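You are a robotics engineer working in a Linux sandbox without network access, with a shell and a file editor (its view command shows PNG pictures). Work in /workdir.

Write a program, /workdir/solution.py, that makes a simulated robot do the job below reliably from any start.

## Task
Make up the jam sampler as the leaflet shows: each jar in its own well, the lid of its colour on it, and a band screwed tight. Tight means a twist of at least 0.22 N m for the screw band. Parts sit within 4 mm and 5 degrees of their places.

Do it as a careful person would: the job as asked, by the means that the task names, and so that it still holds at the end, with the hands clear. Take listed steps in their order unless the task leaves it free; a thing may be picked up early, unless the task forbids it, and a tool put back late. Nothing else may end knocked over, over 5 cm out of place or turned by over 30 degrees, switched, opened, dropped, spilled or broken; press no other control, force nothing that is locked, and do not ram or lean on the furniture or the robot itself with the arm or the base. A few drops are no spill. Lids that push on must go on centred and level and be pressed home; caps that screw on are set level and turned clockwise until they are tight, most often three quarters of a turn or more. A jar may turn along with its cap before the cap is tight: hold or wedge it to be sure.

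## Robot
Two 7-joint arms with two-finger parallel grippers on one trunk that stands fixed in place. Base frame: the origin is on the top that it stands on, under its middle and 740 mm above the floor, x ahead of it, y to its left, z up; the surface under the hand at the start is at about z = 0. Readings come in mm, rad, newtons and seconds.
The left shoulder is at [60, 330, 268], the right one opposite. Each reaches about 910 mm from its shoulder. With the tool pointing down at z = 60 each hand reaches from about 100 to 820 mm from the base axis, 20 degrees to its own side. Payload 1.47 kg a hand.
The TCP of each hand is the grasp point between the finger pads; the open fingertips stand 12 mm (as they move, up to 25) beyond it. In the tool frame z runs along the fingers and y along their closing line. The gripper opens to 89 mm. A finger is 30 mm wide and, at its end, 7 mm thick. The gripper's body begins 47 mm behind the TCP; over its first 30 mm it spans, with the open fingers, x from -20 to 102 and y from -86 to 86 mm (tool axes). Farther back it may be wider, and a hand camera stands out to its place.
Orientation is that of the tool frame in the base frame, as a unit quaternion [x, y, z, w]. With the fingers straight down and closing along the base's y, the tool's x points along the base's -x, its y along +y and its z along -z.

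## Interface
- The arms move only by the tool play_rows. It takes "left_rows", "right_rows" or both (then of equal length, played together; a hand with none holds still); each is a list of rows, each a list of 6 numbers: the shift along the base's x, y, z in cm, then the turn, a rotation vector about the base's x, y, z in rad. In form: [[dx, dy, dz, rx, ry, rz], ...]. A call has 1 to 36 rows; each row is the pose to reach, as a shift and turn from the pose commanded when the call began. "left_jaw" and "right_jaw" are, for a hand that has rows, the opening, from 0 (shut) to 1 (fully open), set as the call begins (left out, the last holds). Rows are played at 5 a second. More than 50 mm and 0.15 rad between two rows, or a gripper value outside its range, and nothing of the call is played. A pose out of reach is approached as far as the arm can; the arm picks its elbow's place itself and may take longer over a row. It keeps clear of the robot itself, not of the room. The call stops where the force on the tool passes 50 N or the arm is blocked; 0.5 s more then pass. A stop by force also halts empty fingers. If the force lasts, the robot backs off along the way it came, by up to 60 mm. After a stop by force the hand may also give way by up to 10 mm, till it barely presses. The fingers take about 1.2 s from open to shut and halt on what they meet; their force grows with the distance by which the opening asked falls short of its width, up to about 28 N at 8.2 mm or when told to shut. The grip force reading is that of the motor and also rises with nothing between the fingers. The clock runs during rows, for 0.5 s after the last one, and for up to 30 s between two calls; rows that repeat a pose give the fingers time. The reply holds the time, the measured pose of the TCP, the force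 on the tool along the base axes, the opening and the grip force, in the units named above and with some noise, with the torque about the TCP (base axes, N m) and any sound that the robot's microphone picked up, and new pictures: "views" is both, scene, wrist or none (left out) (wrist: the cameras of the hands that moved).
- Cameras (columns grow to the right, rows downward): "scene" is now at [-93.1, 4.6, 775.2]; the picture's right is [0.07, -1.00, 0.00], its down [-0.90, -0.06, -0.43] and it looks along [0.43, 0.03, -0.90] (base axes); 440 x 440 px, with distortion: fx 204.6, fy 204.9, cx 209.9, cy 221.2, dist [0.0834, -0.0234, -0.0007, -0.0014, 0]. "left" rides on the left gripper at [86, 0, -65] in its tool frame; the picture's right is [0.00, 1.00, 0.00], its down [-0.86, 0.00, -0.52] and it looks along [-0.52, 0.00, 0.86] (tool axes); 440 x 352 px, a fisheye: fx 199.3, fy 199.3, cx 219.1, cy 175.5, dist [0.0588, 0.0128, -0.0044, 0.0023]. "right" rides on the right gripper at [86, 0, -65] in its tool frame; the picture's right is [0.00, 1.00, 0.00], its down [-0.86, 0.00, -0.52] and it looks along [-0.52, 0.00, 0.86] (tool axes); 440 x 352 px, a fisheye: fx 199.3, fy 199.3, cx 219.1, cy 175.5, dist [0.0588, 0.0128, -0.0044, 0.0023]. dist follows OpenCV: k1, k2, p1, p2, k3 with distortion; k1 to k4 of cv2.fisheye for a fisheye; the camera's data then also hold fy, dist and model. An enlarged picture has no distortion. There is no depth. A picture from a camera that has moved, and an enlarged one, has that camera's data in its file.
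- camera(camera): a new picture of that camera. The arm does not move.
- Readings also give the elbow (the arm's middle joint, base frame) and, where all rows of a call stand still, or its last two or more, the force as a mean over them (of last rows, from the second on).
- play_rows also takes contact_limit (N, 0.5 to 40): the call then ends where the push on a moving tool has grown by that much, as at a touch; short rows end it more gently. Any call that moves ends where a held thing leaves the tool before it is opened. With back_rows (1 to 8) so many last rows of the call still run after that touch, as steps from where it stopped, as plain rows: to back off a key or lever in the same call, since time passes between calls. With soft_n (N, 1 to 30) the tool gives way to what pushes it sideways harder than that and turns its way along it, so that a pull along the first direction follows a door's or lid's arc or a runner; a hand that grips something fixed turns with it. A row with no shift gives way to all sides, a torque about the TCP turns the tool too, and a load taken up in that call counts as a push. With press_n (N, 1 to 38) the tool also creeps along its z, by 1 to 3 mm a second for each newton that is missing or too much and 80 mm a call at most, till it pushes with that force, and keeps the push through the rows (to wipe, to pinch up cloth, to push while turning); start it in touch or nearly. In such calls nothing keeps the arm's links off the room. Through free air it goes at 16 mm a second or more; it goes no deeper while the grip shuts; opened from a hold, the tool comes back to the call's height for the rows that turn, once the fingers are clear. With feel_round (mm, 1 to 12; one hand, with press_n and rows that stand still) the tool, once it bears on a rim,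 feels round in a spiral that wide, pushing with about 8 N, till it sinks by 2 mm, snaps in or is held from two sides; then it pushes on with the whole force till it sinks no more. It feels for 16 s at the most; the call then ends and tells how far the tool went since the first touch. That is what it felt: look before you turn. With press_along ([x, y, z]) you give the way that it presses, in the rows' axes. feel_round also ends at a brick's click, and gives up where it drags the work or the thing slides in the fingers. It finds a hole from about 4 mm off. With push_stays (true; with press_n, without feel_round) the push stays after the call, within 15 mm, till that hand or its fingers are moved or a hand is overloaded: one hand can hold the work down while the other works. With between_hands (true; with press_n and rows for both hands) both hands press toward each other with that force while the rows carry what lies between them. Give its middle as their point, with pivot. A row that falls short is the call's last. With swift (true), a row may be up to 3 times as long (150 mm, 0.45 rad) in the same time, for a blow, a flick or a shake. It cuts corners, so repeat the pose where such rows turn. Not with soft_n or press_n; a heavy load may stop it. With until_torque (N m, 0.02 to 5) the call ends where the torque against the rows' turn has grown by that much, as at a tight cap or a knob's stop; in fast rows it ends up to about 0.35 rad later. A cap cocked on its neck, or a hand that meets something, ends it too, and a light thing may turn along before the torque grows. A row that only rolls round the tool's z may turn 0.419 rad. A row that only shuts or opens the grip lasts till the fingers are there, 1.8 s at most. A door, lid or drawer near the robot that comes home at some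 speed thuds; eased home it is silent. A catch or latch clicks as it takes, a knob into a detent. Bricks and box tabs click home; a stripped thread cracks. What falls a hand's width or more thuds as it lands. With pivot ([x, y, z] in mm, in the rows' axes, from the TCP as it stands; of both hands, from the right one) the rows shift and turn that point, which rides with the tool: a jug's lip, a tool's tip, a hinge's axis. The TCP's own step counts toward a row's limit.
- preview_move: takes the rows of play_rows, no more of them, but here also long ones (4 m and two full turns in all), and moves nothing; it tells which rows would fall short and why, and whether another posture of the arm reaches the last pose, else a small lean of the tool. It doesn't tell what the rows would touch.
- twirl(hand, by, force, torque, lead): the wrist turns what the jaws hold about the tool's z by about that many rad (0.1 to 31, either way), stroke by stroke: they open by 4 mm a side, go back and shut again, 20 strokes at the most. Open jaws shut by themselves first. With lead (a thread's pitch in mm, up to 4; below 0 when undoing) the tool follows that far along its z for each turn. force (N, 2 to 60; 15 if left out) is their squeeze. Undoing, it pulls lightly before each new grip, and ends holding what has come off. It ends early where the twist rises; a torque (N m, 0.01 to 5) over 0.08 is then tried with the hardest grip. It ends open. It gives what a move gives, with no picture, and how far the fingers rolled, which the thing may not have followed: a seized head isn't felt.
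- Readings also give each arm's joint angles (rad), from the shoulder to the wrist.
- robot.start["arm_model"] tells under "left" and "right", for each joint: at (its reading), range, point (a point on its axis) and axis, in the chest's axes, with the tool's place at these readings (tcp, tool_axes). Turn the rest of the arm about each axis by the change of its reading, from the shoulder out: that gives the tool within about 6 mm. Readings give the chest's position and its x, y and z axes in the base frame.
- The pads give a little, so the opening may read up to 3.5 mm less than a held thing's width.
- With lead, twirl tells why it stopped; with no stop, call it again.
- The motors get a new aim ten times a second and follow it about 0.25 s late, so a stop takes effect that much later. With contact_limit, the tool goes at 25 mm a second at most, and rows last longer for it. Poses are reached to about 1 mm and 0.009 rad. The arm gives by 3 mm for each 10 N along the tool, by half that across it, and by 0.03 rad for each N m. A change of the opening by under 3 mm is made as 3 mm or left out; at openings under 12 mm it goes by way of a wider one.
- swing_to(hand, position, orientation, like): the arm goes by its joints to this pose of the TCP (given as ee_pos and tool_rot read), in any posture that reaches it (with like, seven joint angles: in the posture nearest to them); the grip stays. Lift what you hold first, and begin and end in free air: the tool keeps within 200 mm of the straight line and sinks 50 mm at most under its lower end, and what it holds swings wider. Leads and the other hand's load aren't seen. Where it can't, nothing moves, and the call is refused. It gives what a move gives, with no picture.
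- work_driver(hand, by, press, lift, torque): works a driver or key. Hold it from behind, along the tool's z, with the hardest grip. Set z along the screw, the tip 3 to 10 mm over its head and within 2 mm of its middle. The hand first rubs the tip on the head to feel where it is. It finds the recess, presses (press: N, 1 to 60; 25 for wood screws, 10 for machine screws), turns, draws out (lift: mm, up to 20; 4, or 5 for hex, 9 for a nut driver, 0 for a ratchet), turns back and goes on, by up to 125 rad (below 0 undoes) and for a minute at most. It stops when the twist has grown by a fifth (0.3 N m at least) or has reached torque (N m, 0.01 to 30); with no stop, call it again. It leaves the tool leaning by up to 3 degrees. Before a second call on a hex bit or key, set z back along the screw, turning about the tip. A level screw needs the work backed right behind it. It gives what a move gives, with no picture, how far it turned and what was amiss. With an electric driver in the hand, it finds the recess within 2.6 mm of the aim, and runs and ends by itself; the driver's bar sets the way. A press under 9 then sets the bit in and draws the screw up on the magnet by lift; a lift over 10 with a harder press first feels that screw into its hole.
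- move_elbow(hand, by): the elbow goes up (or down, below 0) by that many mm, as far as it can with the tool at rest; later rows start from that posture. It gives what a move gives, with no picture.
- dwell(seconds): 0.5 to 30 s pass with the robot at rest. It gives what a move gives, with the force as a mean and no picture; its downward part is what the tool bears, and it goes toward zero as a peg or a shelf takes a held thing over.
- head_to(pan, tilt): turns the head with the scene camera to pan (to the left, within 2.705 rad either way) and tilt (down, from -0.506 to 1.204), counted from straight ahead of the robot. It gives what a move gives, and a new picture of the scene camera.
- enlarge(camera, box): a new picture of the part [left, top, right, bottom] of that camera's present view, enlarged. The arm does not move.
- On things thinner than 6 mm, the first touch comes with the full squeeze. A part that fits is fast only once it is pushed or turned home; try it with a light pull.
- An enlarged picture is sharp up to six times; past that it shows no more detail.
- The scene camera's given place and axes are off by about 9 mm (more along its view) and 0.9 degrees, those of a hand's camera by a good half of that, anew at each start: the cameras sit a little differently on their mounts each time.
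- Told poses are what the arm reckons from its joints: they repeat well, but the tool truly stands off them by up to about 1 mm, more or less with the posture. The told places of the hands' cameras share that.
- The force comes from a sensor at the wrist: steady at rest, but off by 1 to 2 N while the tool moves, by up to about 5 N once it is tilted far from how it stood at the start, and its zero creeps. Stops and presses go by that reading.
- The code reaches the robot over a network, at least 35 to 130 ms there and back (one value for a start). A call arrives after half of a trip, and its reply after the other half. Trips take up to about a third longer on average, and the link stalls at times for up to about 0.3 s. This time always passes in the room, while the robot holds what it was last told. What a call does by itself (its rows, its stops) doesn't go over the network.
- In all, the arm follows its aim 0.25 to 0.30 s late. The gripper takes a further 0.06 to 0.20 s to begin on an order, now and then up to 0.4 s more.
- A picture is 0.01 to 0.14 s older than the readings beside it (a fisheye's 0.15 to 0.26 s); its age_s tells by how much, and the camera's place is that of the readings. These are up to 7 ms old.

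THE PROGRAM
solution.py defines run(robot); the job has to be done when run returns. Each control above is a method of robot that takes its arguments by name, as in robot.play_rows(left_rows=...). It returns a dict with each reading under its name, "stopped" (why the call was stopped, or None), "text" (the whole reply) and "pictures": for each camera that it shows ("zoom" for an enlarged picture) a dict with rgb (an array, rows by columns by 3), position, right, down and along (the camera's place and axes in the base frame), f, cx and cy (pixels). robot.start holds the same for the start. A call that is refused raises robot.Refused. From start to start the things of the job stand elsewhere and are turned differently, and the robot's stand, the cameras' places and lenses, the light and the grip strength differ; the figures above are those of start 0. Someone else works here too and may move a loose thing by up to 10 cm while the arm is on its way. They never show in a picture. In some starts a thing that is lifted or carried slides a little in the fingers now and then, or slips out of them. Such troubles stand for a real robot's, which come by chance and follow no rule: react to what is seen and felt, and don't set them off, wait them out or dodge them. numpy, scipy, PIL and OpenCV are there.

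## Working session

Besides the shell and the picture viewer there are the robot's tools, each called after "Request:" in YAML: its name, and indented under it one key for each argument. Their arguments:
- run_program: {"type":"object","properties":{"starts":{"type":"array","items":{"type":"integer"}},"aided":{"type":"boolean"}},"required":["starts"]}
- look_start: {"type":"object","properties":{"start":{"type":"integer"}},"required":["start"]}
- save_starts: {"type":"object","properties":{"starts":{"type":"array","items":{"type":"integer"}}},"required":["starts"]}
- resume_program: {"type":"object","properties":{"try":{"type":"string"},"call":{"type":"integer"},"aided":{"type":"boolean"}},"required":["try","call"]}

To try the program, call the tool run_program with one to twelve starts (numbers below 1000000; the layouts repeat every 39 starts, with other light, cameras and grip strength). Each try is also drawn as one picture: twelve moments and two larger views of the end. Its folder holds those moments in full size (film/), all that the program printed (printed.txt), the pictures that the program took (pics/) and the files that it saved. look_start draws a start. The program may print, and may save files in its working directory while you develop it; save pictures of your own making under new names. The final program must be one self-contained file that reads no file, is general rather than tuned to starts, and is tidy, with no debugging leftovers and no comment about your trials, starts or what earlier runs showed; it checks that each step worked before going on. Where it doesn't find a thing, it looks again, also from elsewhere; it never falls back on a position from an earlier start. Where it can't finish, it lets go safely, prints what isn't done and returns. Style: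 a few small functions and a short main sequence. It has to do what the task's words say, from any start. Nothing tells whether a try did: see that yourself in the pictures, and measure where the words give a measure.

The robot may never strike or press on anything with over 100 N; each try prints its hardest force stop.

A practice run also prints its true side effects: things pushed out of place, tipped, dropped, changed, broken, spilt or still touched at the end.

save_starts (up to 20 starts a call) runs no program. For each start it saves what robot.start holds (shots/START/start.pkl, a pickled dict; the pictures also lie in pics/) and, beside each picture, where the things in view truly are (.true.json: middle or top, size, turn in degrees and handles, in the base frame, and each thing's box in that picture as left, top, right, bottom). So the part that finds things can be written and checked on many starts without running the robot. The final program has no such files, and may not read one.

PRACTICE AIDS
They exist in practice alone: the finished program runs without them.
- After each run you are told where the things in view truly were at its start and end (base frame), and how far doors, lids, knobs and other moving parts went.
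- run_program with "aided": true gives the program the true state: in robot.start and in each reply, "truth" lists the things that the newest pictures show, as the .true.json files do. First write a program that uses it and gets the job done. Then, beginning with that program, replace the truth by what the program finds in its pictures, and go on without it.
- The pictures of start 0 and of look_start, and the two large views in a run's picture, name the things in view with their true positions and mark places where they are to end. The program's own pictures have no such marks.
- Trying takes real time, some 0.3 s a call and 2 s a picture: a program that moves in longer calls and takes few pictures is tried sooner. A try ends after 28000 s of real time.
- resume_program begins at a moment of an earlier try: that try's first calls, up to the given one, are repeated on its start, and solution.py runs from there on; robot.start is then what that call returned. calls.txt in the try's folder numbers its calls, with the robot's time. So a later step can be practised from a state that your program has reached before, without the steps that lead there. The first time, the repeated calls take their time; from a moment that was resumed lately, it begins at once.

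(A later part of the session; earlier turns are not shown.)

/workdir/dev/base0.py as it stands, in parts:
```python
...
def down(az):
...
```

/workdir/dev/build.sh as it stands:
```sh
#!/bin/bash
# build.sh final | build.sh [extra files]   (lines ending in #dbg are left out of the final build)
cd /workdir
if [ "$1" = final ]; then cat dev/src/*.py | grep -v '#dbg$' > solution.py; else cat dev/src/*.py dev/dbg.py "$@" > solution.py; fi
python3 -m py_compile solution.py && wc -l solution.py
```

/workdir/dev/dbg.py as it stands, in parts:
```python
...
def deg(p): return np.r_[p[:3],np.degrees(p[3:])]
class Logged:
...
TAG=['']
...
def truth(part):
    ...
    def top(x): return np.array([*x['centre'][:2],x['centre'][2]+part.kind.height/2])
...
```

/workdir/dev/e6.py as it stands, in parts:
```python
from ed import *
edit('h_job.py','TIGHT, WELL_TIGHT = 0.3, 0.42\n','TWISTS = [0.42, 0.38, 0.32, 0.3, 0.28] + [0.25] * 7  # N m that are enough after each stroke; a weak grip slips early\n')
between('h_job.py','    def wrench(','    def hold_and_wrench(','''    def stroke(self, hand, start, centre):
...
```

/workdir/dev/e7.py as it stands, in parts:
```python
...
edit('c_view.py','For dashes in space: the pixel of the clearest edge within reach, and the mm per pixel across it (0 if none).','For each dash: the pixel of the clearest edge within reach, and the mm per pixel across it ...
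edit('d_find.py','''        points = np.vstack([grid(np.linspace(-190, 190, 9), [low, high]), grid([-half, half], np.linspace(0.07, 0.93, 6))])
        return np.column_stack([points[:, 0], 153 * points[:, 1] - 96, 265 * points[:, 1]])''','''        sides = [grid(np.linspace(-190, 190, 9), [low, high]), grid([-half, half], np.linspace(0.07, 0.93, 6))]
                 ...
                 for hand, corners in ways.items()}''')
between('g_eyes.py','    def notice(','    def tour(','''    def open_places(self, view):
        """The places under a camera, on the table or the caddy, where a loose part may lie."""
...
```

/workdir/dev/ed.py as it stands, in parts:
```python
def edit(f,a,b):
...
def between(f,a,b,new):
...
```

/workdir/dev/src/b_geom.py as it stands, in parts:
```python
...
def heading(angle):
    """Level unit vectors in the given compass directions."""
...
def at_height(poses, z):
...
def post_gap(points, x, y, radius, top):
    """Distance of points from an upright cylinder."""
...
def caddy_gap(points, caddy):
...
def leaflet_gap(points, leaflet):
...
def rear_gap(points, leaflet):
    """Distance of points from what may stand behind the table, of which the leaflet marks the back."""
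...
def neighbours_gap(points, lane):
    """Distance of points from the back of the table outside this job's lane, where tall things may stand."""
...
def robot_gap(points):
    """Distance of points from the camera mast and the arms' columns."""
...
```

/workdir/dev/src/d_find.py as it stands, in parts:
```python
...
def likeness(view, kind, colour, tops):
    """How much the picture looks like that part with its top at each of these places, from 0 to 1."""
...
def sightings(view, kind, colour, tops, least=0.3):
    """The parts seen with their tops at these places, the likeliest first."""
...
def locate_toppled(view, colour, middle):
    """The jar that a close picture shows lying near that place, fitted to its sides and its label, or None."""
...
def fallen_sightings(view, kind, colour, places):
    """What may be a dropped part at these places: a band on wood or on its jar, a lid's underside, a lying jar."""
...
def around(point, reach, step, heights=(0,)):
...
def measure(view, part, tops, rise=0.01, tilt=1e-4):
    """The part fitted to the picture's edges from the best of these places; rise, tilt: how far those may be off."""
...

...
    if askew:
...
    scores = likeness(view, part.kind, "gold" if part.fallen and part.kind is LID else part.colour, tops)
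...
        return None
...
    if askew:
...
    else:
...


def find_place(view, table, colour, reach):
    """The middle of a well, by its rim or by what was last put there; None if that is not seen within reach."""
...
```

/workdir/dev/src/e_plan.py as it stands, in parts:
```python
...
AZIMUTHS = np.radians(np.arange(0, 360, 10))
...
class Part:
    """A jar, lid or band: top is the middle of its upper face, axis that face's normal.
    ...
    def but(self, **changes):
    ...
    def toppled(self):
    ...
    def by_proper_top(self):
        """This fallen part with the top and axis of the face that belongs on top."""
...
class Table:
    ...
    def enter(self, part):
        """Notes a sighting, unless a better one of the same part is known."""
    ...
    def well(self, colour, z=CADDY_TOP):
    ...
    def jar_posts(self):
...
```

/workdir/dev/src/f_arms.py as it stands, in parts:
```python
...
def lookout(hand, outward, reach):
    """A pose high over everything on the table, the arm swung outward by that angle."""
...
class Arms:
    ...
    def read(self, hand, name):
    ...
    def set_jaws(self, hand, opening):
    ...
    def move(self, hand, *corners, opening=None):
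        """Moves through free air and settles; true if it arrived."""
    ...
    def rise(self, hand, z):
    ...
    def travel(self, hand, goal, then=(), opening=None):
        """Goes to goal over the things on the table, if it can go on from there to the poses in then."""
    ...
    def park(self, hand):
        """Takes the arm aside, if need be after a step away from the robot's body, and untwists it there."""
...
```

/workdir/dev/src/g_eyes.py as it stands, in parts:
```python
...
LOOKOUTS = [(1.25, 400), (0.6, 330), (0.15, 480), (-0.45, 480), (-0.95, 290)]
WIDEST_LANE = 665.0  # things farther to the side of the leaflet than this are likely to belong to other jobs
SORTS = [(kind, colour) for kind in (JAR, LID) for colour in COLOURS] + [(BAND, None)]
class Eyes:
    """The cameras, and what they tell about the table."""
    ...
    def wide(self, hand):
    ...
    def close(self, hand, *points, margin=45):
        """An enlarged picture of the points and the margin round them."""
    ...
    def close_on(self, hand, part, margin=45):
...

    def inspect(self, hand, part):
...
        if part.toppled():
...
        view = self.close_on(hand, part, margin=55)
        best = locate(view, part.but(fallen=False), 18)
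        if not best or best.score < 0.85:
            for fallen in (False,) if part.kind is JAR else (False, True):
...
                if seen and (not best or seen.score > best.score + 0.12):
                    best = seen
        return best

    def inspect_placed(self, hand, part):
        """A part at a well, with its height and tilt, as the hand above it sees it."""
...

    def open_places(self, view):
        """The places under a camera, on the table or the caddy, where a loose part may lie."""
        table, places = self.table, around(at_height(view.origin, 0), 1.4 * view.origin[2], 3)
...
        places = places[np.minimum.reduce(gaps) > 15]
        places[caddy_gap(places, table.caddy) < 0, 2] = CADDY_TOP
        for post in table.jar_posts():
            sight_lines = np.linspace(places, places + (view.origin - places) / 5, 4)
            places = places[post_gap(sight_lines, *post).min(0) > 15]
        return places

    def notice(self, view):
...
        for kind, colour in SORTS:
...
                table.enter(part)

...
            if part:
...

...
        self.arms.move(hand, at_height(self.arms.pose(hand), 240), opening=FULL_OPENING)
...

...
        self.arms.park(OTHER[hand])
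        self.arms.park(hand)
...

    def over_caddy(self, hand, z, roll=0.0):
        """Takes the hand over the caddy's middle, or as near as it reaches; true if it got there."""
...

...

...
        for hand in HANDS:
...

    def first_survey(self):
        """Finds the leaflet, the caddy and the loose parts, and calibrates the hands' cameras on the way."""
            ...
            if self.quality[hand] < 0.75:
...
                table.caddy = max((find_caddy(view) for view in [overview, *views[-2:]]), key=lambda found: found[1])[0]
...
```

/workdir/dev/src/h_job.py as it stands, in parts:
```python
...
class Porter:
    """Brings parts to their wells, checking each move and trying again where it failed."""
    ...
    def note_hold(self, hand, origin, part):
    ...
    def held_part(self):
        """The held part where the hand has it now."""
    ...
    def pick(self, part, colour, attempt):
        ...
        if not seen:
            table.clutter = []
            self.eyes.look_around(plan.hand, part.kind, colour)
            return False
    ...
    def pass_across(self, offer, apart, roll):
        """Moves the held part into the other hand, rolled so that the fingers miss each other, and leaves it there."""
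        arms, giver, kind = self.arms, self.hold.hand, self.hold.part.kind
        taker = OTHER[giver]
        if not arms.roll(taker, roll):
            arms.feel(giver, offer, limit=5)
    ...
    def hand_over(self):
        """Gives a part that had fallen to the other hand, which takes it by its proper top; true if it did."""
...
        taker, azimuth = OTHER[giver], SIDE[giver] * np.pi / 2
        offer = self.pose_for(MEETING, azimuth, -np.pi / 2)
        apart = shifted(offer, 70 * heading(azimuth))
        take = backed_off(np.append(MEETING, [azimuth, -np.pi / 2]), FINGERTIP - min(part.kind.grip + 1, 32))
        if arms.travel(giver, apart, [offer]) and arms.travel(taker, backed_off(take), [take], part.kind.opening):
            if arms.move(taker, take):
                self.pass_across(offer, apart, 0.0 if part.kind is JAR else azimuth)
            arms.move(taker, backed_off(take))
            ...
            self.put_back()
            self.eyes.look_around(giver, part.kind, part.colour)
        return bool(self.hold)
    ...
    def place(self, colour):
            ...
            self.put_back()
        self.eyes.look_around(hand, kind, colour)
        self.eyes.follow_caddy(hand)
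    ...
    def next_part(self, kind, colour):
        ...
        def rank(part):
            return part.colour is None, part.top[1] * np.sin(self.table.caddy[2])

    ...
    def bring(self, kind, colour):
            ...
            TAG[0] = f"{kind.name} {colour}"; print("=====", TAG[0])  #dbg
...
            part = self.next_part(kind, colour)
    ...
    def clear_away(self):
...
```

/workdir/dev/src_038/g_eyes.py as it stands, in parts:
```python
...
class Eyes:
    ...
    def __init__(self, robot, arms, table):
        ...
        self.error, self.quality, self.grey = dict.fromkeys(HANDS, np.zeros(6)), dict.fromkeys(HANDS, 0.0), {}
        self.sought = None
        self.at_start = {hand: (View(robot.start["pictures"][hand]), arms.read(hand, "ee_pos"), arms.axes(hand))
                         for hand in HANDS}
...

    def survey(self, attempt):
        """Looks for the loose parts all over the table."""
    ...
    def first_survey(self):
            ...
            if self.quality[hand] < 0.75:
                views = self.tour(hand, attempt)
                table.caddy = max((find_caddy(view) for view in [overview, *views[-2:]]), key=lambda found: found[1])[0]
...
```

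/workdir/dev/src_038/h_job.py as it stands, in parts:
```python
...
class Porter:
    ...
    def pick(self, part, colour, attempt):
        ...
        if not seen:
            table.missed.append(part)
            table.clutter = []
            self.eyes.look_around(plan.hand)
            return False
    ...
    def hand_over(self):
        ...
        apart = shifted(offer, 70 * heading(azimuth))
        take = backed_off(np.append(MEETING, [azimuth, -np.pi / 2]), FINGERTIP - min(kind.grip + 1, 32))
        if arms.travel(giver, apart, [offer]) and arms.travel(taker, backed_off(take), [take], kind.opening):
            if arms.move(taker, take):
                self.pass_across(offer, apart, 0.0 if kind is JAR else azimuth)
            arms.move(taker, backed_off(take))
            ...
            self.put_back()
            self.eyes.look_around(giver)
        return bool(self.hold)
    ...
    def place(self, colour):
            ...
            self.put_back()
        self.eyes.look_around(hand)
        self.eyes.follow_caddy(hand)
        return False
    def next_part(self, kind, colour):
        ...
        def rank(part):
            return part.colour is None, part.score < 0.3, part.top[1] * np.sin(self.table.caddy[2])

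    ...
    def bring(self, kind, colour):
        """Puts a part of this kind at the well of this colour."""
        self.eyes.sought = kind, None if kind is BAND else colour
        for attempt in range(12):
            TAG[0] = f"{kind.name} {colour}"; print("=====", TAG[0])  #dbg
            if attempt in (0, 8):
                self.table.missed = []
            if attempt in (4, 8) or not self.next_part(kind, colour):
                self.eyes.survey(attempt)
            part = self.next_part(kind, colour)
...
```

```bash
cd /workdir/dev; grep -n "rear_gap\|def locate_toppled\|passed its limit\|grip_azimuths\|missed" src/*.py | cut -c1-140; python3 - <<'E'
from ed import *
between('d_find.py','''def locate(view, part''','''def find_place''','''def locate(view, part, reach, askew=False):
    """The part as a close picture shows it near its expected place, or None; askew: at any height, and tilted."""
    tops = around(part.top, reach, 0.8)
    if askew:
        shares = (view.origin[2] - np.arange(part.kind.height, 104, 4)) / (view.origin - part.top)[2]
        tops = np.vstack(view.origin + shares[:, None, None] * (around(part.top, reach, 1.2) - view.origin))
    scores = likeness(view, part.kind, "gold" if part.fallen and part.kind is LID else part.colour, tops)
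    if scores.max() < (0.02 if part.kind is JAR else 0.15):
        print("locate", part.kind.name, part.colour, part.top, "%.2f" % scores.max(), truth(part))  #dbg
        return None
    tops = tops[scores > 0.2 * scores.max()]
    if askew:
        axes = [UP] if part.kind is JAR else [UP, *(UP + 0.25 * heading(AZIMUTHS[::6]))]
        fits = [measure(view, part.but(axis=axis), tops, rise=3, tilt=0.1) for axis in axes]
    else:
        fits = [measure(view, part, tops)]
    found = max(fits, key=lambda fit: fit.score - 0.2 * np.hypot(*fit.axis[:2]))
    print("locate", part.kind.name, part.colour, part.top, "%.2f" % scores.max(), found.top - part.top, np.degrees(found.axis[:2]), "%.2f" % found.score, truth(found))  #dbg
    return found if found.score > 0.6 else None


''')
between('g_eyes.py','''    def inspect(self''','''    def inspect_placed''','''    def inspect(self, hand, part):
        """A loose part as the hand's camera sees it: upright, else askew or upside down. None if it is not there."""
        if part.toppled():
            middle = at_height(part.top + (TOPPLED_GRIP - JAR.height / 2) * part.axis, 0)
            return locate_toppled(self.close(hand, middle, middle + 56 * UP, margin=65), part.colour, middle)
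        view = self.close_on(hand, part, margin=55)
        best = locate(view, part.but(fallen=False), 18)
        if not best or best.score < 0.85:
            for fallen in (False,) if part.kind is JAR else (False, True):
                seen = locate(view, part.but(fallen=fallen), 18, askew=True)
                if seen and (not best or seen.score > best.score + 0.12):
                    best = seen
        return best

''')
between('g_eyes.py','''    def open_places''','''    def over_caddy''','''    def open_places(self, view):
        """The places under a camera, on the table or the caddy, where a loose part may lie."""
        table, places = self.table, around(at_height(view.origin, 0), 1.4 * view.origin[2], 3)
        gaps = [leaflet_gap(places, table.leaflet), rear_gap(places, table.leaflet) - 40, robot_gap(places),
                neighbours_gap(places, table.leaflet[1] + [-WIDEST_LANE, WIDEST_LANE])]
        places = places[np.minimum.reduce(gaps) > 15]
        places[caddy_gap(places, table.caddy) < 0, 2] = CADDY_TOP
        for post in table.jar_posts():
            sight_lines = np.linspace(places, places + (view.origin - places) / 5, 4)
            places = places[post_gap(sight_lines, *post).min(0) > 15]
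        return places

    def notice(self, view):
        """Enters the parts that a wide picture shows laid out for this job."""
        table, places = self.table, self.open_places(view)
        places = places[(np.abs(places[:, 1] - table.leaflet[1]) < WIDEST_LANE) & (caddy_gap(places, table.caddy) > 20)]
        for kind, colour in SORTS:
            for part in sightings(view, kind, colour, places + kind.start_top * UP):
                table.enter(part)

    def spots(self, hand, kind, colour):
        """Looks for a missing part from where the hand is; true if an enlarged picture bears out a sighting."""
        view = self.wide(hand)
        places = self.open_places(view)
        guesses = sightings(view, kind, colour, places + kind.start_top * UP, least=0.12)
        found = [self.inspect(hand, guess) for guess in guesses + fallen_sightings(view, kind, colour, places)]
        for part in filter(None, found):
            print("spotted", part.kind.name, part.colour, part.top, part.fallen, "%.2f" % part.score, truth(part))  #dbg
            self.table.enter(part)
        return any(found)

    def look_around(self, hand, part):
        """Looks for a part that should have been at the hand."""
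        self.arms.move(hand, at_height(self.arms.pose(hand), 240), opening=FULL_OPENING)
        self.spots(hand, part.kind, None if part.kind is BAND else part.colour)

    def tour(self, hand, attempt):
        """Takes the hand to lookouts high over its side of the table, others at each attempt, and halts at each."""
        self.arms.park(OTHER[hand])
        self.arms.park(hand)
        for outward, reach in LOOKOUTS:
            pose = lookout(hand, outward + 0.15 * np.sin(2 * attempt), reach + 35 * (attempt % 3))
            if self.arms.move(hand, pose, opening=FULL_OPENING):
                yield pose

''')
between('g_eyes.py','''    def survey(self''','''    def first_survey''','''    def search(self, kind, colour, attempt):
        """Looks for a missing part all over the table."""
        for hand in HANDS:
            for _ in self.tour(hand, attempt):
                self.spots(hand, kind, None if kind is BAND else colour)

''')
edit('g_eyes.py','views = self.tour(hand, attempt)','views = [self.wide(hand) for _ in self.tour(hand, attempt)]')
edit('g_eyes.py','        self.sought = None\n','')
edit('h_job.py','''            table.missed.append(part)
            table.clutter = []
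            self.eyes.look_around(plan.hand)''','''            table.clutter = []
            self.eyes.look_around(plan.hand, part)''')
edit('h_job.py','''        arms, giver, kind = self.arms, self.hold.hand, self.hold.part.kind
        self.note_hold(giver, self.hold.origin, self.held_part().by_proper_top())
''','''        arms, giver, part = self.arms, self.hold.hand, self.held_part().by_proper_top()
        self.note_hold(giver, self.hold.origin, part)
        arms.rise(giver, 100)
''')
edit('h_job.py','FINGERTIP - min(kind.grip + 1, 32))','FINGERTIP - min(part.kind.grip + 1, 32))')
edit('h_job.py','[take], kind.opening):','[take], part.kind.opening):')
edit('h_job.py','0.0 if kind is JAR else azimuth','0.0 if part.kind is JAR else azimuth')
edit('h_job.py','self.eyes.look_around(giver)','self.eyes.look_around(giver, part)')
edit('h_job.py','''        self.eyes.look_around(hand)
''','''        self.eyes.look_around(hand, Part(kind, colour, UP))
''')
edit('h_job.py','''        self.eyes.sought = kind, None if kind is BAND else colour
''','')
edit('h_job.py','''            if attempt in (0, 8):
                self.table.missed = []
            if attempt in (4, 8) or not self.next_part(kind, colour):
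                self.eyes.survey(attempt)''','''            if not self.next_part(kind, colour):
                self.eyes.search(kind, colour, attempt)''')
edit('h_job.py','part.colour is None, part.score < 0.3, ','part.colour is None, ')
# tidy: pass kind and colour
edit('h_job.py','look_around(hand, Part(kind, colour, UP))','look_around(hand, kind, colour)')
edit('h_job.py','look_around(giver, part)','look_around(giver, part.kind, part.colour)')
edit('h_job.py','look_around(plan.hand, part)','look_around(plan.hand, part.kind, colour)')
between('g_eyes.py','''    def spots(''','''    def tour''','''    def look_for(self, hand, kind, colour):
        """Looks for a missing part from where the hand is; enters the sightings that an enlarged picture bears out."""
        view, colour = self.wide(hand), None if kind is BAND else colour
        places = self.open_places(view)
        guesses = sightings(view, kind, colour, places + kind.start_top * UP, least=0.12)
        for guess in guesses + fallen_sightings(view, kind, colour, places):
            part = self.inspect(hand, guess)
            if part:
                print("spotted", part.kind.name, part.colour, part.top, part.fallen, "%.2f" % part.score, truth(part))  #dbg
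                self.table.enter(part)

    def look_around(self, hand, kind, colour):
        """Looks for a part that should have been at the hand."""
        self.arms.move(hand, at_height(self.arms.pose(hand), 240), opening=FULL_OPENING)
        self.look_for(hand, kind, colour)

''')
edit('g_eyes.py','self.spots(hand, kind, None if kind is BAND else colour)','self.look_for(hand, kind, colour)')
E
cat > t30.py <<'E'
exec(open('/workdir/dev/env.py').read())
import builtins; say=builtins.print
def print(*a,**k): pass
KIND={'jar':JAR,'lid':LID,'band':BAND}
e=Eyes.__new__(Eyes); out=[]; t0=time.time()
for r,p,k,col,c,t in pickle.load(open('/workdir/dev/fallen.pkl','rb')):
    if k=='jar' and t==90: continue
    v=View(p,*p['cal']); e.close_on=lambda *a,**kw:v; k=KIND[k]; top=c+k.height/2*UP
    g=v.origin+(top-v.origin)*(v.origin[2]-k.start_top)/(v.origin[2]-top[2])
    f=e.inspect('left',Part(k,col,g+[3,-2,0]))
    d=f and f.top-top; tl=f and np.degrees(np.arccos(f.axis[2])); want=min(t,180-t)
    good=f and f.fallen==(t>90) and np.abs(d).max()<3 and abs(tl-want)<4
    if not good or want>3: out.append(f"{r[:3]}_{r[9:]}#{p['n']} {k.name} t{t} z{c[2]:.0f}: "+(f"{f.fallen} {np.int32(d.round())} {tl:.0f} {f.score:.2f}" if f else 'NONE'))
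say('\n'.join(out),time.time()-t0)
E
python3 t30.py
```

```text
src/b_geom.py:135:def rear_gap(points, leaflet):
src/d_find.py:166:def locate_toppled(view, colour, middle):
src/e_plan.py:27:    def grip_azimuths(self):
src/e_plan.py:70:        gaps += [caddy_gap(centres, self.caddy), leaflet_gap(centres, self.leaflet) - 15, rear_gap(centres, self.leaflet),
src/e_plan.py:124:    azimuths = part.grip_azimuths()
src/f_arms.py:29:        if "passed its limit" in (self.now["stopped"] or ""):
src/h_job.py:72:            table.missed.append(part)
src/h_job.py:232:                self.table.missed = []
032_44#416 lid t167 z7: True [ 0  0 -1] 12 1.00
032_44#420 lid t167 z7: True [ 0  0 -1] 12 1.00
032_44#425 lid t167 z7: True [ 0  0 -1] 13 0.94
032_44#464 lid t169 z7: True [ 1 -1 -2] 11 1.00
032_44#471 lid t169 z7: True [ 0  0 -1] 11 1.00
032_44#508 lid t170 z6: True [ 0  0 -2] 9 1.00
032_44#513 lid t170 z6: True [ 0  0 -1] 9 1.00
032_44#535 lid t168 z7: True [ 0 -1 -2] 10 1.00
032_47#217 jar t180 z35: NONE
032_47#249 jar t180 z35: NONE
032_47#282 jar t180 z35: NONE
038_36#252 lid t158 z19: True [-1  0 -1] 21 1.00
038_36#256 lid t158 z19: True [ 2  3 16] 5 0.65
038_36#290 lid t158 z19: True [0 0 5] 14 0.71
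038_36#347 lid t160 z18: True [ 0  0 -1] 20 0.98
038_4#268 lid t9 z5: False [ 1  1 -1] 9 1.00 37.95383834838867
```

```bash
cd /workdir
cat > dev/x_drop3.py <<'E'

# practice only: lets go of some parts in mid-carry to try the recovery; a colour that fails is skipped
DROPS={('jar','red'):1,('jar','green'):1,('lid','red'):1,('lid','orange'):1,('band','purple'):1}
def _drop(arms,hand): arms.set_jaws(hand,80); arms.set_jaws(hand,0)
_carry=Porter.carry
def _dropping(self,colour,attempt):
    key=(self.hold.part.kind.name,colour); hand=self.hold.hand; arms=self.arms
    if DROPS.get(key) and not TAG[0].startswith('tighten'):
        DROPS[key]-=1
        rng=np.random.default_rng(int(abs(self.table.caddy[0])*100)+len(colour)+sum(DROPS.values()))
        p=at_height(arms.pose(hand),178); p[:2]+=rng.uniform(0,0.85)*(self.table.well(colour)-p[:3])[:2]
        ok=arms.travel(hand,p); print('DROP',key,ok,deg(p))
        if ok: _drop(arms,hand); return False
    return _carry(self,colour,attempt)
Porter.carry=_dropping
_wrench=Screwer.wrench_held_jar; ONCE=[1]
def _slip(self):
    if ONCE:
        ONCE.pop(); hand=self.porter.hold.hand; self.arms.rise(hand,213)
        if int(self.table.caddy[0]*10)%2: self.arms.travel(hand,self.porter.pose_for(np.array([330, 200 * SIDE[hand], 232]), 0.3 * SIDE[hand]))
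        print('DROP aloft',deg(self.arms.pose(hand))); _drop(self.arms,hand); return False
    return _wrench(self)
Screwer.wrench_held_jar=_slip
_steps=leaflet_steps; SKIP=set()
def leaflet_steps(porter,screwer):
    def guarded(d,a):
        c=[c for c in COLOURS if c in d.split()][0]
        if c not in SKIP:
            try: a()
            except GiveUp as e: print('FAIL',d,e); SKIP.add(c); porter.clear_away()
    return [(d,partial(guarded,d,a)) for d,a in _steps(porter,screwer)]
E
cat > dev/drops.py <<'E'
import sys,glob,re
for f in sorted(glob.glob(f'/workdir/runs/{sys.argv[1]}_start*/log.txt')):
    out=[]; n=None
    for l in open(f):
        if l.startswith('DROP'): out.append(re.sub(r"[(',)]",'',l[5:].split(' True')[0].split('[')[0])); n=0; tilt='?'
        elif l.startswith('=====') and n is not None: n+=1
        elif n is not None and tilt=='?' and l.startswith('spotted'): m=re.search(r'tilt (\d+)',l); tilt=m and m[1]
        elif l.startswith('FAIL'): out.append(f'-> FAIL t{tilt} after {n} ({l[5:60].strip()});' if n is not None else l.strip()); n=None
        elif l.startswith('Done') and n is not None: out.append(f'-> t{tilt} ok{n};'); n=None
        elif l.startswith(('CRASH','Stopped')) or 'passed its limit' in l: out.append('!!'+l[:80])
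    print(f.split('/')[-2][9:],' '.join(out))
E
python3 dev/bench.py close as hot; python3 dev/bench.py wide as; dev/build.sh dev/x_drop3.py
```

```text
== as
FALSE [(44, 'lid purple [-0.8  2.9 -0. ] False 1.00')]
band None    n120 med 1.00 low 0:0.97 7:0.97 34:0.97 93:0.97 7:0.99 19:0.99 21:0.99
jar green    n32 med 0.94 low 17:0.86 94:0.86 19:0.88 0:0.90 23:0.90 90:0.90 92:0.90
jar orange   n34 med 0.95 low 32:0.00 94:0.82 92:0.86 93:0.86 105:0.86 22:0.88 24:0.88
jar purple   n34 med 0.97 low 93:0.86 23:0.90 33:0.90 3:0.91 19:0.92 35:0.92 74:0.93
jar red      n35 med 0.96 low 38:0.91 90:0.91 23:0.93 33:0.93 112:0.93 47:0.94 73:0.94
lid green    n30 med 1.00 low 24:0.99 0:1.00 3:1.00 6:1.00 7:1.00 10:1.00 19:1.00
lid orange   n31 med 1.00 low 0:1.00 3:1.00 6:1.00 7:1.00 10:1.00 17:1.00 19:1.00
lid purple   n32 med 1.00 low 44:0.00 0:1.00 3:1.00 6:1.00 7:1.00 10:1.00 17:1.00
lid red      n32 med 1.00 low 44:0.00 0:1.00 3:1.00 6:1.00 7:1.00 10:1.00 17:1.00
== hot
FALSE [(44, 'lid purple [-0.8  2.9 -0. ] False 1.00')]
band None    n120 med 1.00 low 112:0.86 0:0.97 7:0.97 34:0.97 93:0.97 94:0.97 7:0.99
jar green    n32 med 0.94 low 17:0.86 94:0.86 32:0.89 0:0.90 19:0.90 90:0.90 92:0.90
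jar orange   n34 med 0.95 low 32:0.00 94:0.82 92:0.84 93:0.86 105:0.86 24:0.88 22:0.89
jar purple   n34 med 0.97 low 3:0.85 93:0.88 19:0.90 23:0.91 33:0.91 36:0.92 35:0.93
jar red      n35 med 0.96 low 38:0.91 90:0.91 47:0.92 86:0.92 23:0.93 33:0.93 112:0.93
lid green    n30 med 1.00 low 24:0.99 0:1.00 3:1.00 6:1.00 7:1.00 10:1.00 19:1.00
lid orange   n31 med 1.00 low 0:1.00 3:1.00 6:1.00 7:1.00 10:1.00 17:1.00 19:1.00
lid purple   n32 med 1.00 low 44:0.00 0:1.00 3:1.00 6:1.00 7:1.00 10:1.00 17:1.00
lid red      n32 med 1.00 low 44:0.00 0:1.00 3:1.00 6:1.00 7:1.00 10:1.00 17:1.00
== as
FALSE [(25, 'jar purple [335 -34] 0.56'), (94, 'jar red [120 435] 0.76')]
band None    n156 med 0.78 low 33:0.27 0:0.48 90:0.49 46:0.51 33:0.51 7:0.55 24:0.56
jar green    n39 med 0.80 low 23:0.60 10:0.61 47:0.64 89:0.71 50:0.71 86:0.73 31:0.75
jar orange   n39 med 0.81 low 92:0.64 23:0.66 36:0.67 3:0.69 44:0.72 83:0.73 6:0.75
jar purple   n39 med 0.79 low 25:0.00 3:0.37 23:0.52 26:0.63 46:0.63 38:0.65 93:0.71
jar red      n39 med 0.81 low 94:0.00 28:0.48 0:0.54 10:0.56 93:0.62 33:0.65 31:0.78
lid green    n39 med 0.73 low 26:0.49 52:0.50 38:0.51 50:0.56 22:0.60 25:0.61 17:0.61
lid orange   n39 med 0.72 low 23:0.48 48:0.56 28:0.59 34:0.60 32:0.63 26:0.63 36:0.63
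lid purple   n39 med 0.74 low 17:0.27 90:0.36 6:0.44 22:0.51 21:0.56 28:0.59 3:0.64
lid red      n39 med 0.57 low 38:0.37 52:0.37 28:0.44 73:0.48 112:0.50 33:0.50 0:0.51
1587 solution.py
```

Request:
run_program:
  starts: [3,4,5,8,10,15,33,34,35,36]
  aided: true

```text
start 3: the program ran to its end; ended at 1628 s after 1067 calls; force stops 0; side effects: none; picture: runs/039_start3/film.png
truly, at the start (base frame, mm): jam caddy middle [195.0, -139.0, 14.0], turned 173.0 degrees; strawberry jam jar middle [362.0, 185.0, 35.0], turned -90.0 degrees; red flat lid middle [250.0, -493.0, 22.0], turned -169.0 degrees; grape jam jar middle [83.0, 215.0, 35.0], turned 118.0 degrees; purple flat lid middle [146.0, -424.0, 22.0], turned -169.0 degrees; peach jam jar middle [248.0, 25.0, 35.0], turned 70.0 degrees; orange flat lid middle [232.0, -407.0, 22.0], turned -169.0 degrees; mint jam jar middle [245.0, 177.0, 35.0], turned -164.0 degrees; green flat lid middle [164.0, -510.0, 22.0], turned -169.0 degrees; screw band middle [249.0, -313.0, 7.0], turned -5.0 degrees; screw band middle [370.0, -521.0, 7.0], turned 8.0 degrees; screw band middle [271.0, 353.0, 7.0], turned 143.0 degrees; screw band middle [455.0, 117.0, 7.0], turned -120.0 degrees; green and cream tile middle [200.0, -762.0, 10.0], turned -92.0 degrees; red and cream tile middle [200.0, -682.0, 10.0], turned -89.0 degrees; blue and yellow tile middle [200.0, -602.0, 10.0], turned -92.0 degrees
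truly, at the end (base frame, mm): jam caddy middle [195.0, -139.0, 14.0], turned 173.0 degrees; strawberry jam jar middle [320.0, -169.0, 47.0], turned 103.0 degrees; red flat lid middle [319.0, -169.0, 82.0], turned -143.0 degrees; grape jam jar middle [234.0, -160.0, 47.0], turned 137.0 degrees; purple flat lid middle [234.0, -159.0, 82.0], turned 2.0 degrees; peach jam jar middle [149.0, -148.0, 47.0], turned 139.0 degrees; orange flat lid middle [221.0, -359.0, 5.0], turned -115.0 degrees; mint jam jar middle [78.0, -29.0, 27.0], turned -47.0 degrees; green flat lid middle [163.0, -512.0, 22.0], turned -168.0 degrees; screw band middle [234.0, -160.0, 78.0], turned -172.0 degrees; screw band middle [320.0, -169.0, 78.0], turned 7.0 degrees; screw band middle [271.0, 353.0, 7.0], turned 143.0 degrees; screw band middle [455.0, 117.0, 7.0], turned -120.0 degrees; rotor vane middle [267.0, 740.0, 40.0], turned -90.0 degrees; red and cream tile middle [200.0, -682.0, 10.0], turned -89.0 degrees; green and cream tile middle [200.0, -762.0, 10.0], turned -92.0 degrees

start 4: the program ran to its end; ended at 1962 s after 1348 calls; force stops 0; side effects: none; picture: runs/039_start4/film.png
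truly, at the start (base frame, mm): jam caddy middle [325.0, -190.0, 14.0], turned -90.0 degrees; strawberry jam jar middle [163.0, 212.0, 35.0], turned -147.0 degrees; red flat lid middle [246.0, -524.0, 22.0], turned -173.0 degrees; grape jam jar middle [269.0, 154.0, 35.0], turned 45.0 degrees; purple flat lid middle [148.0, -447.0, 22.0], turned -173.0 degrees; peach jam jar middle [134.0, 30.0, 35.0], turned 4.0 degrees; orange flat lid middle [235.0, -436.0, 22.0], turned -173.0 degrees; mint jam jar middle [434.0, 117.0, 35.0], turned 88.0 degrees; green flat lid middle [159.0, -535.0, 22.0], turned -173.0 degrees; screw band middle [460.0, -129.0, 7.0], turned 159.0 degrees; screw band middle [523.0, -473.0, 7.0], turned -107.0 degrees; screw band middle [430.0, 13.0, 7.0], turned 92.0 degrees; screw band middle [188.0, -249.0, 7.0], turned -106.0 degrees; red and cream tile middle [250.0, -732.0, 10.0], turned -89.0 degrees; blue and yellow tile middle [250.0, -652.0, 10.0], turned -92.0 degrees; green and cream tile middle [250.0, -812.0, 10.0], turned -92.0 degrees
truly, at the end (base frame, mm): jam caddy middle [325.0, -189.0, 14.0], turned -89.0 degrees; strawberry jam jar middle [74.0, 193.0, 28.0], turned -83.0 degrees; red flat lid middle [252.0, -529.0, 22.0], turned -175.0 degrees; grape jam jar middle [340.0, -145.0, 47.0], turned 61.0 degrees; purple flat lid middle [340.0, -145.0, 82.0], turned -72.0 degrees; peach jam jar middle [341.0, -233.0, 47.0], turned 29.0 degrees; orange flat lid middle [340.0, -233.0, 82.0], turned 170.0 degrees; mint jam jar middle [529.0, -42.0, 28.0], turned 167.0 degrees; green flat lid middle [164.0, -537.0, 22.0], turned -175.0 degrees; screw band middle [341.0, -233.0, 78.0], turned 157.0 degrees; screw band middle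 [523.0, -473.0, 7.0], turned -107.0 degrees; screw band middle [340.0, -145.0, 78.0], turned -18.0 degrees; screw band middle [188.0, -249.0, 7.0], turned -106.0 degrees; rotor vane middle [317.0, 690.0, 40.0], turned -90.0 degrees; red and cream tile middle [250.0, -732.0, 10.0], turned -89.0 degrees; blue and yellow tile middle [250.0, -652.0, 10.0], turned -92.0 degrees

start 5: the program ran to its end; ended at 1546 s after 1035 calls; force stops 0; side effects: none; picture: runs/039_start5/film.png
truly, at the start (base frame, mm): jam caddy middle [279.0, 125.0, 14.0], turned -166.0 degrees; strawberry jam jar middle [592.0, 538.0, 35.0], turned -143.0 degrees; red flat lid middle [286.0, -141.0, 22.0], turned 167.0 degrees; grape jam jar middle [312.0, 330.0, 35.0], turned -40.0 degrees; purple flat lid middle [220.0, -35.0, 22.0], turned 167.0 degrees; peach jam jar middle [467.0, 535.0, 35.0], turned 108.0 degrees; orange flat lid middle [305.0, -55.0, 22.0], turned 167.0 degrees; mint jam jar middle [256.0, 526.0, 35.0], turned 15.0 degrees; green flat lid middle [200.0, -121.0, 22.0], turned 167.0 degrees; screw band middle [614.0, -103.0, 7.0], turned 83.0 degrees; screw band middle [446.0, -96.0, 7.0], turned -79.0 degrees; screw band middle [208.0, 328.0, 7.0], turned -29.0 degrees; screw band middle [153.0, 529.0, 7.0], turned 111.0 degrees; sampler leaflet middle [605.0, 205.0, 133.0], turned -94.0 degrees; lid rest middle [253.0, -88.0, 10.0], turned -103.0 degrees; red and cream tile middle [330.0, -252.0, 10.0], turned -85.0 degrees
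truly, at the end (base frame, mm): jam caddy middle [280.0, 124.0, 14.0], turned -166.0 degrees; strawberry jam jar middle [339.0, 433.0, 35.0], turned -46.0 degrees; red flat lid middle [286.0, -141.0, 22.0], turned 167.0 degrees; grape jam jar middle [326.0, 120.0, 47.0], turned -87.0 degrees; purple flat lid middle [326.0, 119.0, 82.0], turned -171.0 degrees; peach jam jar middle [243.0, 99.0, 47.0], turned 52.0 degrees; orange flat lid middle [243.0, 99.0, 82.0], turned -112.0 degrees; mint jam jar middle [83.0, 198.0, 28.0], turned -172.0 degrees; green flat lid middle [200.0, -121.0, 22.0], turned 167.0 degrees; screw band middle [614.0, -103.0, 7.0], turned 83.0 degrees; screw band middle [446.0, -96.0, 7.0], turned -79.0 degrees; screw band middle [243.0, 99.0, 78.0], turned -70.0 degrees; screw band middle [326.0, 120.0, 78.0], turned 17.0 degrees; green and cream tile middle [250.0, -412.0, 10.0], turned -92.0 degrees

start 8: the program ran to its end; ended at 1472 s after 931 calls; force stops 0; side effects: none; picture: runs/039_start8/film.png
truly, at the start (base frame, mm): jam caddy middle [261.0, -136.0, 14.0], turned -9.0 degrees; strawberry jam jar middle [109.0, 192.0, 35.0], turned 76.0 degrees; red flat lid middle [290.0, -530.0, 22.0], turned 173.0 degrees; grape jam jar middle [325.0, 212.0, 35.0], turned 141.0 degrees; purple flat lid middle [213.0, -432.0, 22.0], turned 173.0 degrees; peach jam jar middle [418.0, 215.0, 35.0], turned 115.0 degrees; orange flat lid middle [301.0, -442.0, 22.0], turned 173.0 degrees; mint jam jar middle [250.0, 95.0, 35.0], turned -33.0 degrees; green flat lid middle [203.0, -519.0, 22.0], turned 173.0 degrees; screw band middle [395.0, -352.0, 7.0], turned -33.0 degrees; screw band middle [241.0, -289.0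, 7.0], turned -113.0 degrees; screw band middle [348.0, -6.0, 7.0], turned -78.0 degrees; screw band middle [606.0, 170.0, 7.0], turned 134.0 degrees; sampler leaflet middle [585.0, -141.0, 133.0], turned -85.0 degrees; lid rest middle [252.0, -481.0, 10.0], turned -97.0 degrees
truly, at the end (base frame, mm): jam caddy middle [262.0, -136.0, 14.0], turned -9.0 degrees; strawberry jam jar middle [193.0, 21.0, 35.0], turned -158.0 degrees; red flat lid middle [290.0, -530.0, 22.0], turned 173.0 degrees; grape jam jar middle [220.0, -117.0, 47.0], turned 79.0 degrees; purple flat lid middle [220.0, -116.0, 82.0], turned -130.0 degrees; peach jam jar middle [308.0, -127.0, 47.0], turned 75.0 degrees; orange flat lid middle [308.0, -128.0, 82.0], turned -158.0 degrees; mint jam jar middle [391.0, -142.0, 47.0], turned -17.0 degrees; green flat lid middle [391.0, -142.0, 82.0], turned -130.0 degrees; screw band middle [391.0, -142.0, 78.0], turned -9.0 degrees; screw band middle [308.0, -127.0, 78.0], turned -116.0 degrees; screw band middle [220.0, -117.0, 78.0], turned -124.0 degrees; screw band middle [281.0, -71.0, 25.0], turned 149.0 degrees; rotor vane middle [317.0, 690.0, 40.0], turned -90.0 degrees; red and cream tile middle [250.0, -732.0, 10.0], turned -89.0 degrees; blue and yellow tile middle [250.0, -652.0, 10.0], turned -92.0 degrees

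start 10: the program ran to its end; ended at 1676 s after 1263 calls; force stops 0; side effects: none; picture: runs/039_start10/film.png
truly, at the start (base frame, mm): jam caddy middle [249.0, -149.0, 14.0], turned -174.0 degrees; strawberry jam jar middle [103.0, 5.0, 35.0], turned 39.0 degrees; red flat lid middle [403.0, -498.0, 22.0], turned -153.0 degrees; grape jam jar middle [362.0, 120.0, 35.0], turned 75.0 degrees; purple flat lid middle [284.0, -460.0, 22.0], turned -153.0 degrees; peach jam jar middle [371.0, 249.0, 35.0], turned 7.0 degrees; orange flat lid middle [362.0, -419.0, 22.0], turned -153.0 degrees; mint jam jar middle [342.0, -12.0, 35.0], turned -26.0 degrees; green flat lid middle [324.0, -538.0, 22.0], turned -153.0 degrees; screw band middle [207.0, -303.0, 7.0], turned -158.0 degrees; screw band middle [381.0, -290.0, 7.0], turned -56.0 degrees; screw band middle [208.0, -5.0, 7.0], turned 62.0 degrees; screw band middle [143.0, 120.0, 7.0], turned 96.0 degrees; lid rest middle [343.0, -479.0, 10.0], turned -63.0 degrees; red and cream tile middle [330.0, -652.0, 10.0], turned -85.0 degrees; blue and yellow tile middle [250.0, -652.0, 10.0], turned -92.0 degrees
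truly, at the end (base frame, mm): jam caddy middle [250.0, -149.0, 14.0], turned -174.0 degrees; strawberry jam jar middle [97.0, 45.0, 28.0], turned 29.0 degrees; red flat lid middle [403.0, -498.0, 22.0], turned -153.0 degrees; grape jam jar middle [295.0, -157.0, 47.0], turned 39.0 degrees; purple flat lid middle [295.0, -157.0, 82.0], turned -110.0 degrees; peach jam jar middle [207.0, -168.0, 47.0], turned -41.0 degrees; orange flat lid middle [207.0, -168.0, 82.0], turned -160.0 degrees; mint jam jar middle [803.0, 101.0, 27.0], turned -178.0 degrees; green flat lid middle [324.0, -538.0, 22.0], turned -153.0 degrees; screw band middle [207.0, -303.0, 7.0], turned -158.0 degrees; screw band middle [381.0, -290.0, 7.0], turned -56.0 degrees; screw band middle [207.0, -168.0, 78.0], turned 69.0 degrees; screw band middle [295.0, -157.0, 78.0], turned -28.0 degrees; rotor vane middle [317.0, 690.0, 40.0], turned -90.0 degrees; red and cream tile middle [250.0, -732.0, 10.0], turned -89.0 degrees; blue and yellow tile middle [250.0, -652.0, 10.0], turned -92.0 degrees

start 15: the program ran to its end; ended at 1248 s after 715 calls; force stops 0; side effects: none; picture: runs/039_start15/film.png
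truly, at the start (base frame, mm): jam caddy middle [314.0, -181.0, 14.0], turned -90.0 degrees; strawberry jam jar middle [380.0, 71.0, 35.0], turned 96.0 degrees; red flat lid middle [250.0, -543.0, 22.0], turned 171.0 degrees; grape jam jar middle [468.0, -191.0, 35.0], turned 150.0 degrees; purple flat lid middle [178.0, -442.0, 22.0], turned 171.0 degrees; peach jam jar middle [465.0, -31.0, 35.0], turned -22.0 degrees; orange flat lid middle [265.0, -456.0, 22.0], turned 171.0 degrees; mint jam jar middle [193.0, 195.0, 35.0], turned -174.0 degrees; green flat lid middle [164.0, -529.0, 22.0], turned 171.0 degrees; screw band middle [162.0, -179.0, 7.0], turned -147.0 degrees; screw band middle [485.0, -368.0, 7.0], turned 122.0 degrees; screw band middle [145.0, -15.0, 7.0], turned -26.0 degrees; screw band middle [385.0, 257.0, 7.0], turned -12.0 degrees; sampler leaflet middle [647.0, -93.0, 133.0], turned -95.0 degrees; red and cream tile middle [250.0, -732.0, 10.0], turned -89.0 degrees; blue and yellow tile middle [250.0, -652.0, 10.0], turned -92.0 degrees
truly, at the end (base frame, mm):

start 33: the program ran to its end; ended at 2108 s after 1354 calls; force stops 0; side effects: none; picture: runs/039_start33/film.png
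truly, at the start (base frame, mm): jam caddy middle [240.0, -99.0, 14.0], turned 171.0 degrees; strawberry jam jar middle [175.0, 38.0, 35.0], turned -108.0 degrees; red flat lid middle [396.0, -347.0, 22.0], turned 177.0 degrees; grape jam jar middle [500.0, 178.0, 35.0], turned -70.0 degrees; purple flat lid middle [313.0, -254.0, 22.0], turned 177.0 degrees; peach jam jar middle [444.0, 270.0, 35.0], turned -86.0 degrees; orange flat lid middle [401.0, -259.0, 22.0], turned 177.0 degrees; mint jam jar middle [403.0, 86.0, 35.0], turned -51.0 degrees; green flat lid middle [308.0, -342.0, 22.0], turned 177.0 degrees; screw band middle [219.0, -254.0, 7.0], turned 157.0 degrees; screw band middle [424.0, -527.0, 7.0], turned 179.0 degrees; screw band middle [36.0, 183.0, 7.0], turned -142.0 degrees; screw band middle [186.0, 328.0, 7.0], turned -157.0 degrees; sampler leaflet middle [588.0, -118.0, 133.0], turned -85.0 degrees; lid rest middle [355.0, -301.0, 10.0], turned -93.0 degrees
truly, at the end (base frame, mm):

start 34: the program ran to its end; ended at 1264 s after 719 calls; force stops 0; side effects: none; picture: runs/039_start34/film.png
truly, at the start (base frame, mm): jam caddy middle [252.0, -33.0, 14.0], turned -180.0 degrees; strawberry jam jar middle [407.0, 112.0, 35.0], turned -153.0 degrees; red flat lid middle [424.0, -391.0, 22.0], turned -170.0 degrees; grape jam jar middle [358.0, 292.0, 35.0], turned -153.0 degrees; purple flat lid middle [321.0, -320.0, 22.0], turned -170.0 degrees; peach jam jar middle [572.0, 286.0, 35.0], turned -58.0 degrees; orange flat lid middle [408.0, -305.0, 22.0], turned -170.0 degrees; mint jam jar middle [293.0, 110.0, 35.0], turned 46.0 degrees; green flat lid middle [337.0, -407.0, 22.0], turned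 -170.0 degrees; screw band middle [104.0, -202.0, 7.0], turned 62.0 degrees; screw band middle [263.0, -163.0, 7.0], turned 6.0 degrees; screw band middle [172.0, 155.0, 7.0], turned -54.0 degrees; screw band middle [236.0, 273.0, 7.0], turned -79.0 degrees; sampler leaflet middle [618.0, -76.0, 133.0], turned -79.0 degrees; lid rest middle [372.0, -356.0, 10.0], turned -80.0 degrees
truly, at the end (base frame, mm): jam caddy middle [253.0, -32.0, 14.0], turned -180.0 degrees; strawberry jam jar middle [384.0, -44.0, 47.0], turned -129.0 degrees; red flat lid middle [384.0, -44.0, 82.0], turned 54.0 degrees; grape jam jar middle [297.0, -45.0, 47.0], turned 172.0 degrees; purple flat lid middle [297.0, -45.0, 82.0], turned -134.0 degrees; peach jam jar middle [210.0, -46.0, 47.0], turned -71.0 degrees; orange flat lid middle [210.0, -46.0, 82.0], turned 125.0 degrees; mint jam jar middle [124.0, -46.0, 47.0], turned 20.0 degrees; green flat lid middle [124.0, -46.0, 82.0], turned -113.0 degrees; screw band middle [384.0, -44.0, 78.0], turned 34.0 degrees; screw band middle [297.0, -45.0, 78.0], turned 90.0 degrees; screw band middle [210.0, -46.0, 78.0], turned -62.0 degrees; screw band middle [124.0, -46.0, 78.0], turned -107.0 degrees; green and cream tile middle [250.0, -712.0, 10.0], turned -92.0 degrees; rotor vane middle [317.0, 790.0, 40.0], turned -90.0 degrees; red and cream tile middle [250.0, -632.0, 10.0], turned -89.0 degrees

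start 35: the program ran to its end; ended at 2193 s after 1460 calls; force stops 1, the hardest at 65 N; side effects: js jar3 is still touched; picture: runs/039_start35/film.png
truly, at the start (base frame, mm): jam caddy middle [219.0, 108.0, 14.0], turned 179.0 degrees; strawberry jam jar middle [574.0, 461.0, 35.0], turned 52.0 degrees; red flat lid middle [423.0, -115.0, 22.0], turned 168.0 degrees; grape jam jar middle [226.0, 584.0, 35.0], turned -125.0 degrees; purple flat lid middle [356.0, -10.0, 22.0], turned 168.0 degrees; peach jam jar middle [419.0, 532.0, 35.0], turned -64.0 degrees; orange flat lid middle [442.0, -29.0, 22.0], turned 168.0 degrees; mint jam jar middle [302.0, 269.0, 35.0], turned -120.0 degrees; green flat lid middle [337.0, -96.0, 22.0], turned 168.0 degrees; screw band middle [90.0, -194.0, 7.0], turned -167.0 degrees; screw band middle [116.0, -73.0, 7.0], turned -26.0 degrees; screw band middle [414.0, 332.0, 7.0], turned -67.0 degrees; screw band middle [193.0, 355.0, 7.0], turned 155.0 degrees; sampler leaflet middle [630.0, 116.0, 133.0], turned -83.0 degrees; lid rest middle [389.0, -63.0, 10.0], turned -102.0 degrees
truly, at the end (base frame, mm): jam caddy middle [219.0, 108.0, 14.0], turned 179.0 degrees; strawberry jam jar middle [347.0, 92.0, 47.0], turned 43.0 degrees; red flat lid middle [348.0, 92.0, 82.0], turned -26.0 degrees; grape jam jar middle [261.0, 94.0, 47.0], turned 135.0 degrees; peach jam jar middle [174.0, 94.0, 47.0], turned -134.0 degrees; orange flat lid middle [350.0, 28.0, 17.0], turned 162.0 degrees; mint jam jar middle [4.0, -93.0, 28.0], turned -34.0 degrees; green flat lid middle [-16.0, -122.0, 28.0], turned 144.0 degrees; screw band middle [347.0, 92.0, 78.0], turned 129.0 degrees; screw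 band middle [-13.0, -119.0, 28.0], turned 169.0 degrees; screw band middle [414.0, 332.0, 7.0], turned -67.0 degrees; screw band middle [193.0, 355.0, 7.0], turned 155.0 degrees; green and cream tile middle [250.0, -512.0, 10.0], turned -92.0 degrees; red and cream tile middle [330.0, -512.0, 10.0], turned 177.0 degrees; red and cream tile middle [250.0, -432.0, 10.0], turned -89.0 degrees; red and cream tile middle [410.0, -512.0, 10.0], turned -92.0 degrees

start 36: the program ran to its end; ended at 2101 s after 1285 calls; force stops 0; side effects: none; picture: runs/039_start36/film.png
truly, at the start (base frame, mm): jam caddy middle [323.0, -197.0, 14.0], turned -92.0 degrees; strawberry jam jar middle [379.0, 180.0, 35.0], turned 150.0 degrees; red flat lid middle [370.0, -517.0, 22.0], turned -180.0 degrees; grape jam jar middle [101.0, 196.0, 35.0], turned 159.0 degrees; purple flat lid middle [282.0, -429.0, 22.0], turned -180.0 degrees; peach jam jar middle [169.0, 50.0, 35.0], turned 140.0 degrees; orange flat lid middle [370.0, -429.0, 22.0], turned -180.0 degrees; mint jam jar middle [388.0, 60.0, 35.0], turned 85.0 degrees; green flat lid middle [282.0, -517.0, 22.0], turned -180.0 degrees; screw band middle [610.0, -498.0, 7.0], turned 55.0 degrees; screw band middle [126.0, -449.0, 7.0], turned -40.0 degrees; screw band middle [470.0, -119.0, 7.0], turned 70.0 degrees; screw band middle [185.0, -177.0, 7.0], turned 171.0 degrees; sampler leaflet middle [643.0, -98.0, 133.0], turned -94.0 degrees; red and cream tile middle [250.0, -732.0, 10.0], turned -89.0 degrees; blue and yellow tile middle [250.0, -652.0, 10.0], turned -92.0 degrees
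truly, at the end (base frame, mm): jam caddy middle [323.0, -197.0, 14.0], turned -92.0 degrees; strawberry jam jar middle [340.0, -68.0, 47.0], turned -78.0 degrees; red flat lid middle [340.0, -68.0, 82.0], turned -70.0 degrees; grape jam jar middle [337.0, -155.0, 47.0], turned 178.0 degrees; purple flat lid middle [337.0, -155.0, 82.0], turned -87.0 degrees; peach jam jar middle [336.0, -241.0, 47.0], turned 151.0 degrees; orange flat lid middle [334.0, -314.0, 84.0], turned -149.0 degrees; mint jam jar middle [333.0, -327.0, 47.0], turned -117.0 degrees; green flat lid middle [333.0, -330.0, 86.0], turned 92.0 degrees; screw band middle [610.0, -498.0, 7.0], turned 55.0 degrees; screw band middle [126.0, -449.0, 7.0], turned -40.0 degrees; screw band middle [340.0, -68.0, 78.0], turned 43.0 degrees; screw band middle [337.0, -155.0, 78.0], turned 146.0 degrees; rotor vane middle [317.0, 690.0, 40.0], turned -90.0 degrees; red and cream tile middle [250.0, -732.0, 10.0], turned -89.0 degrees; blue and yellow tile middle [250.0, -652.0, 10.0], turned -92.0 degrees
```

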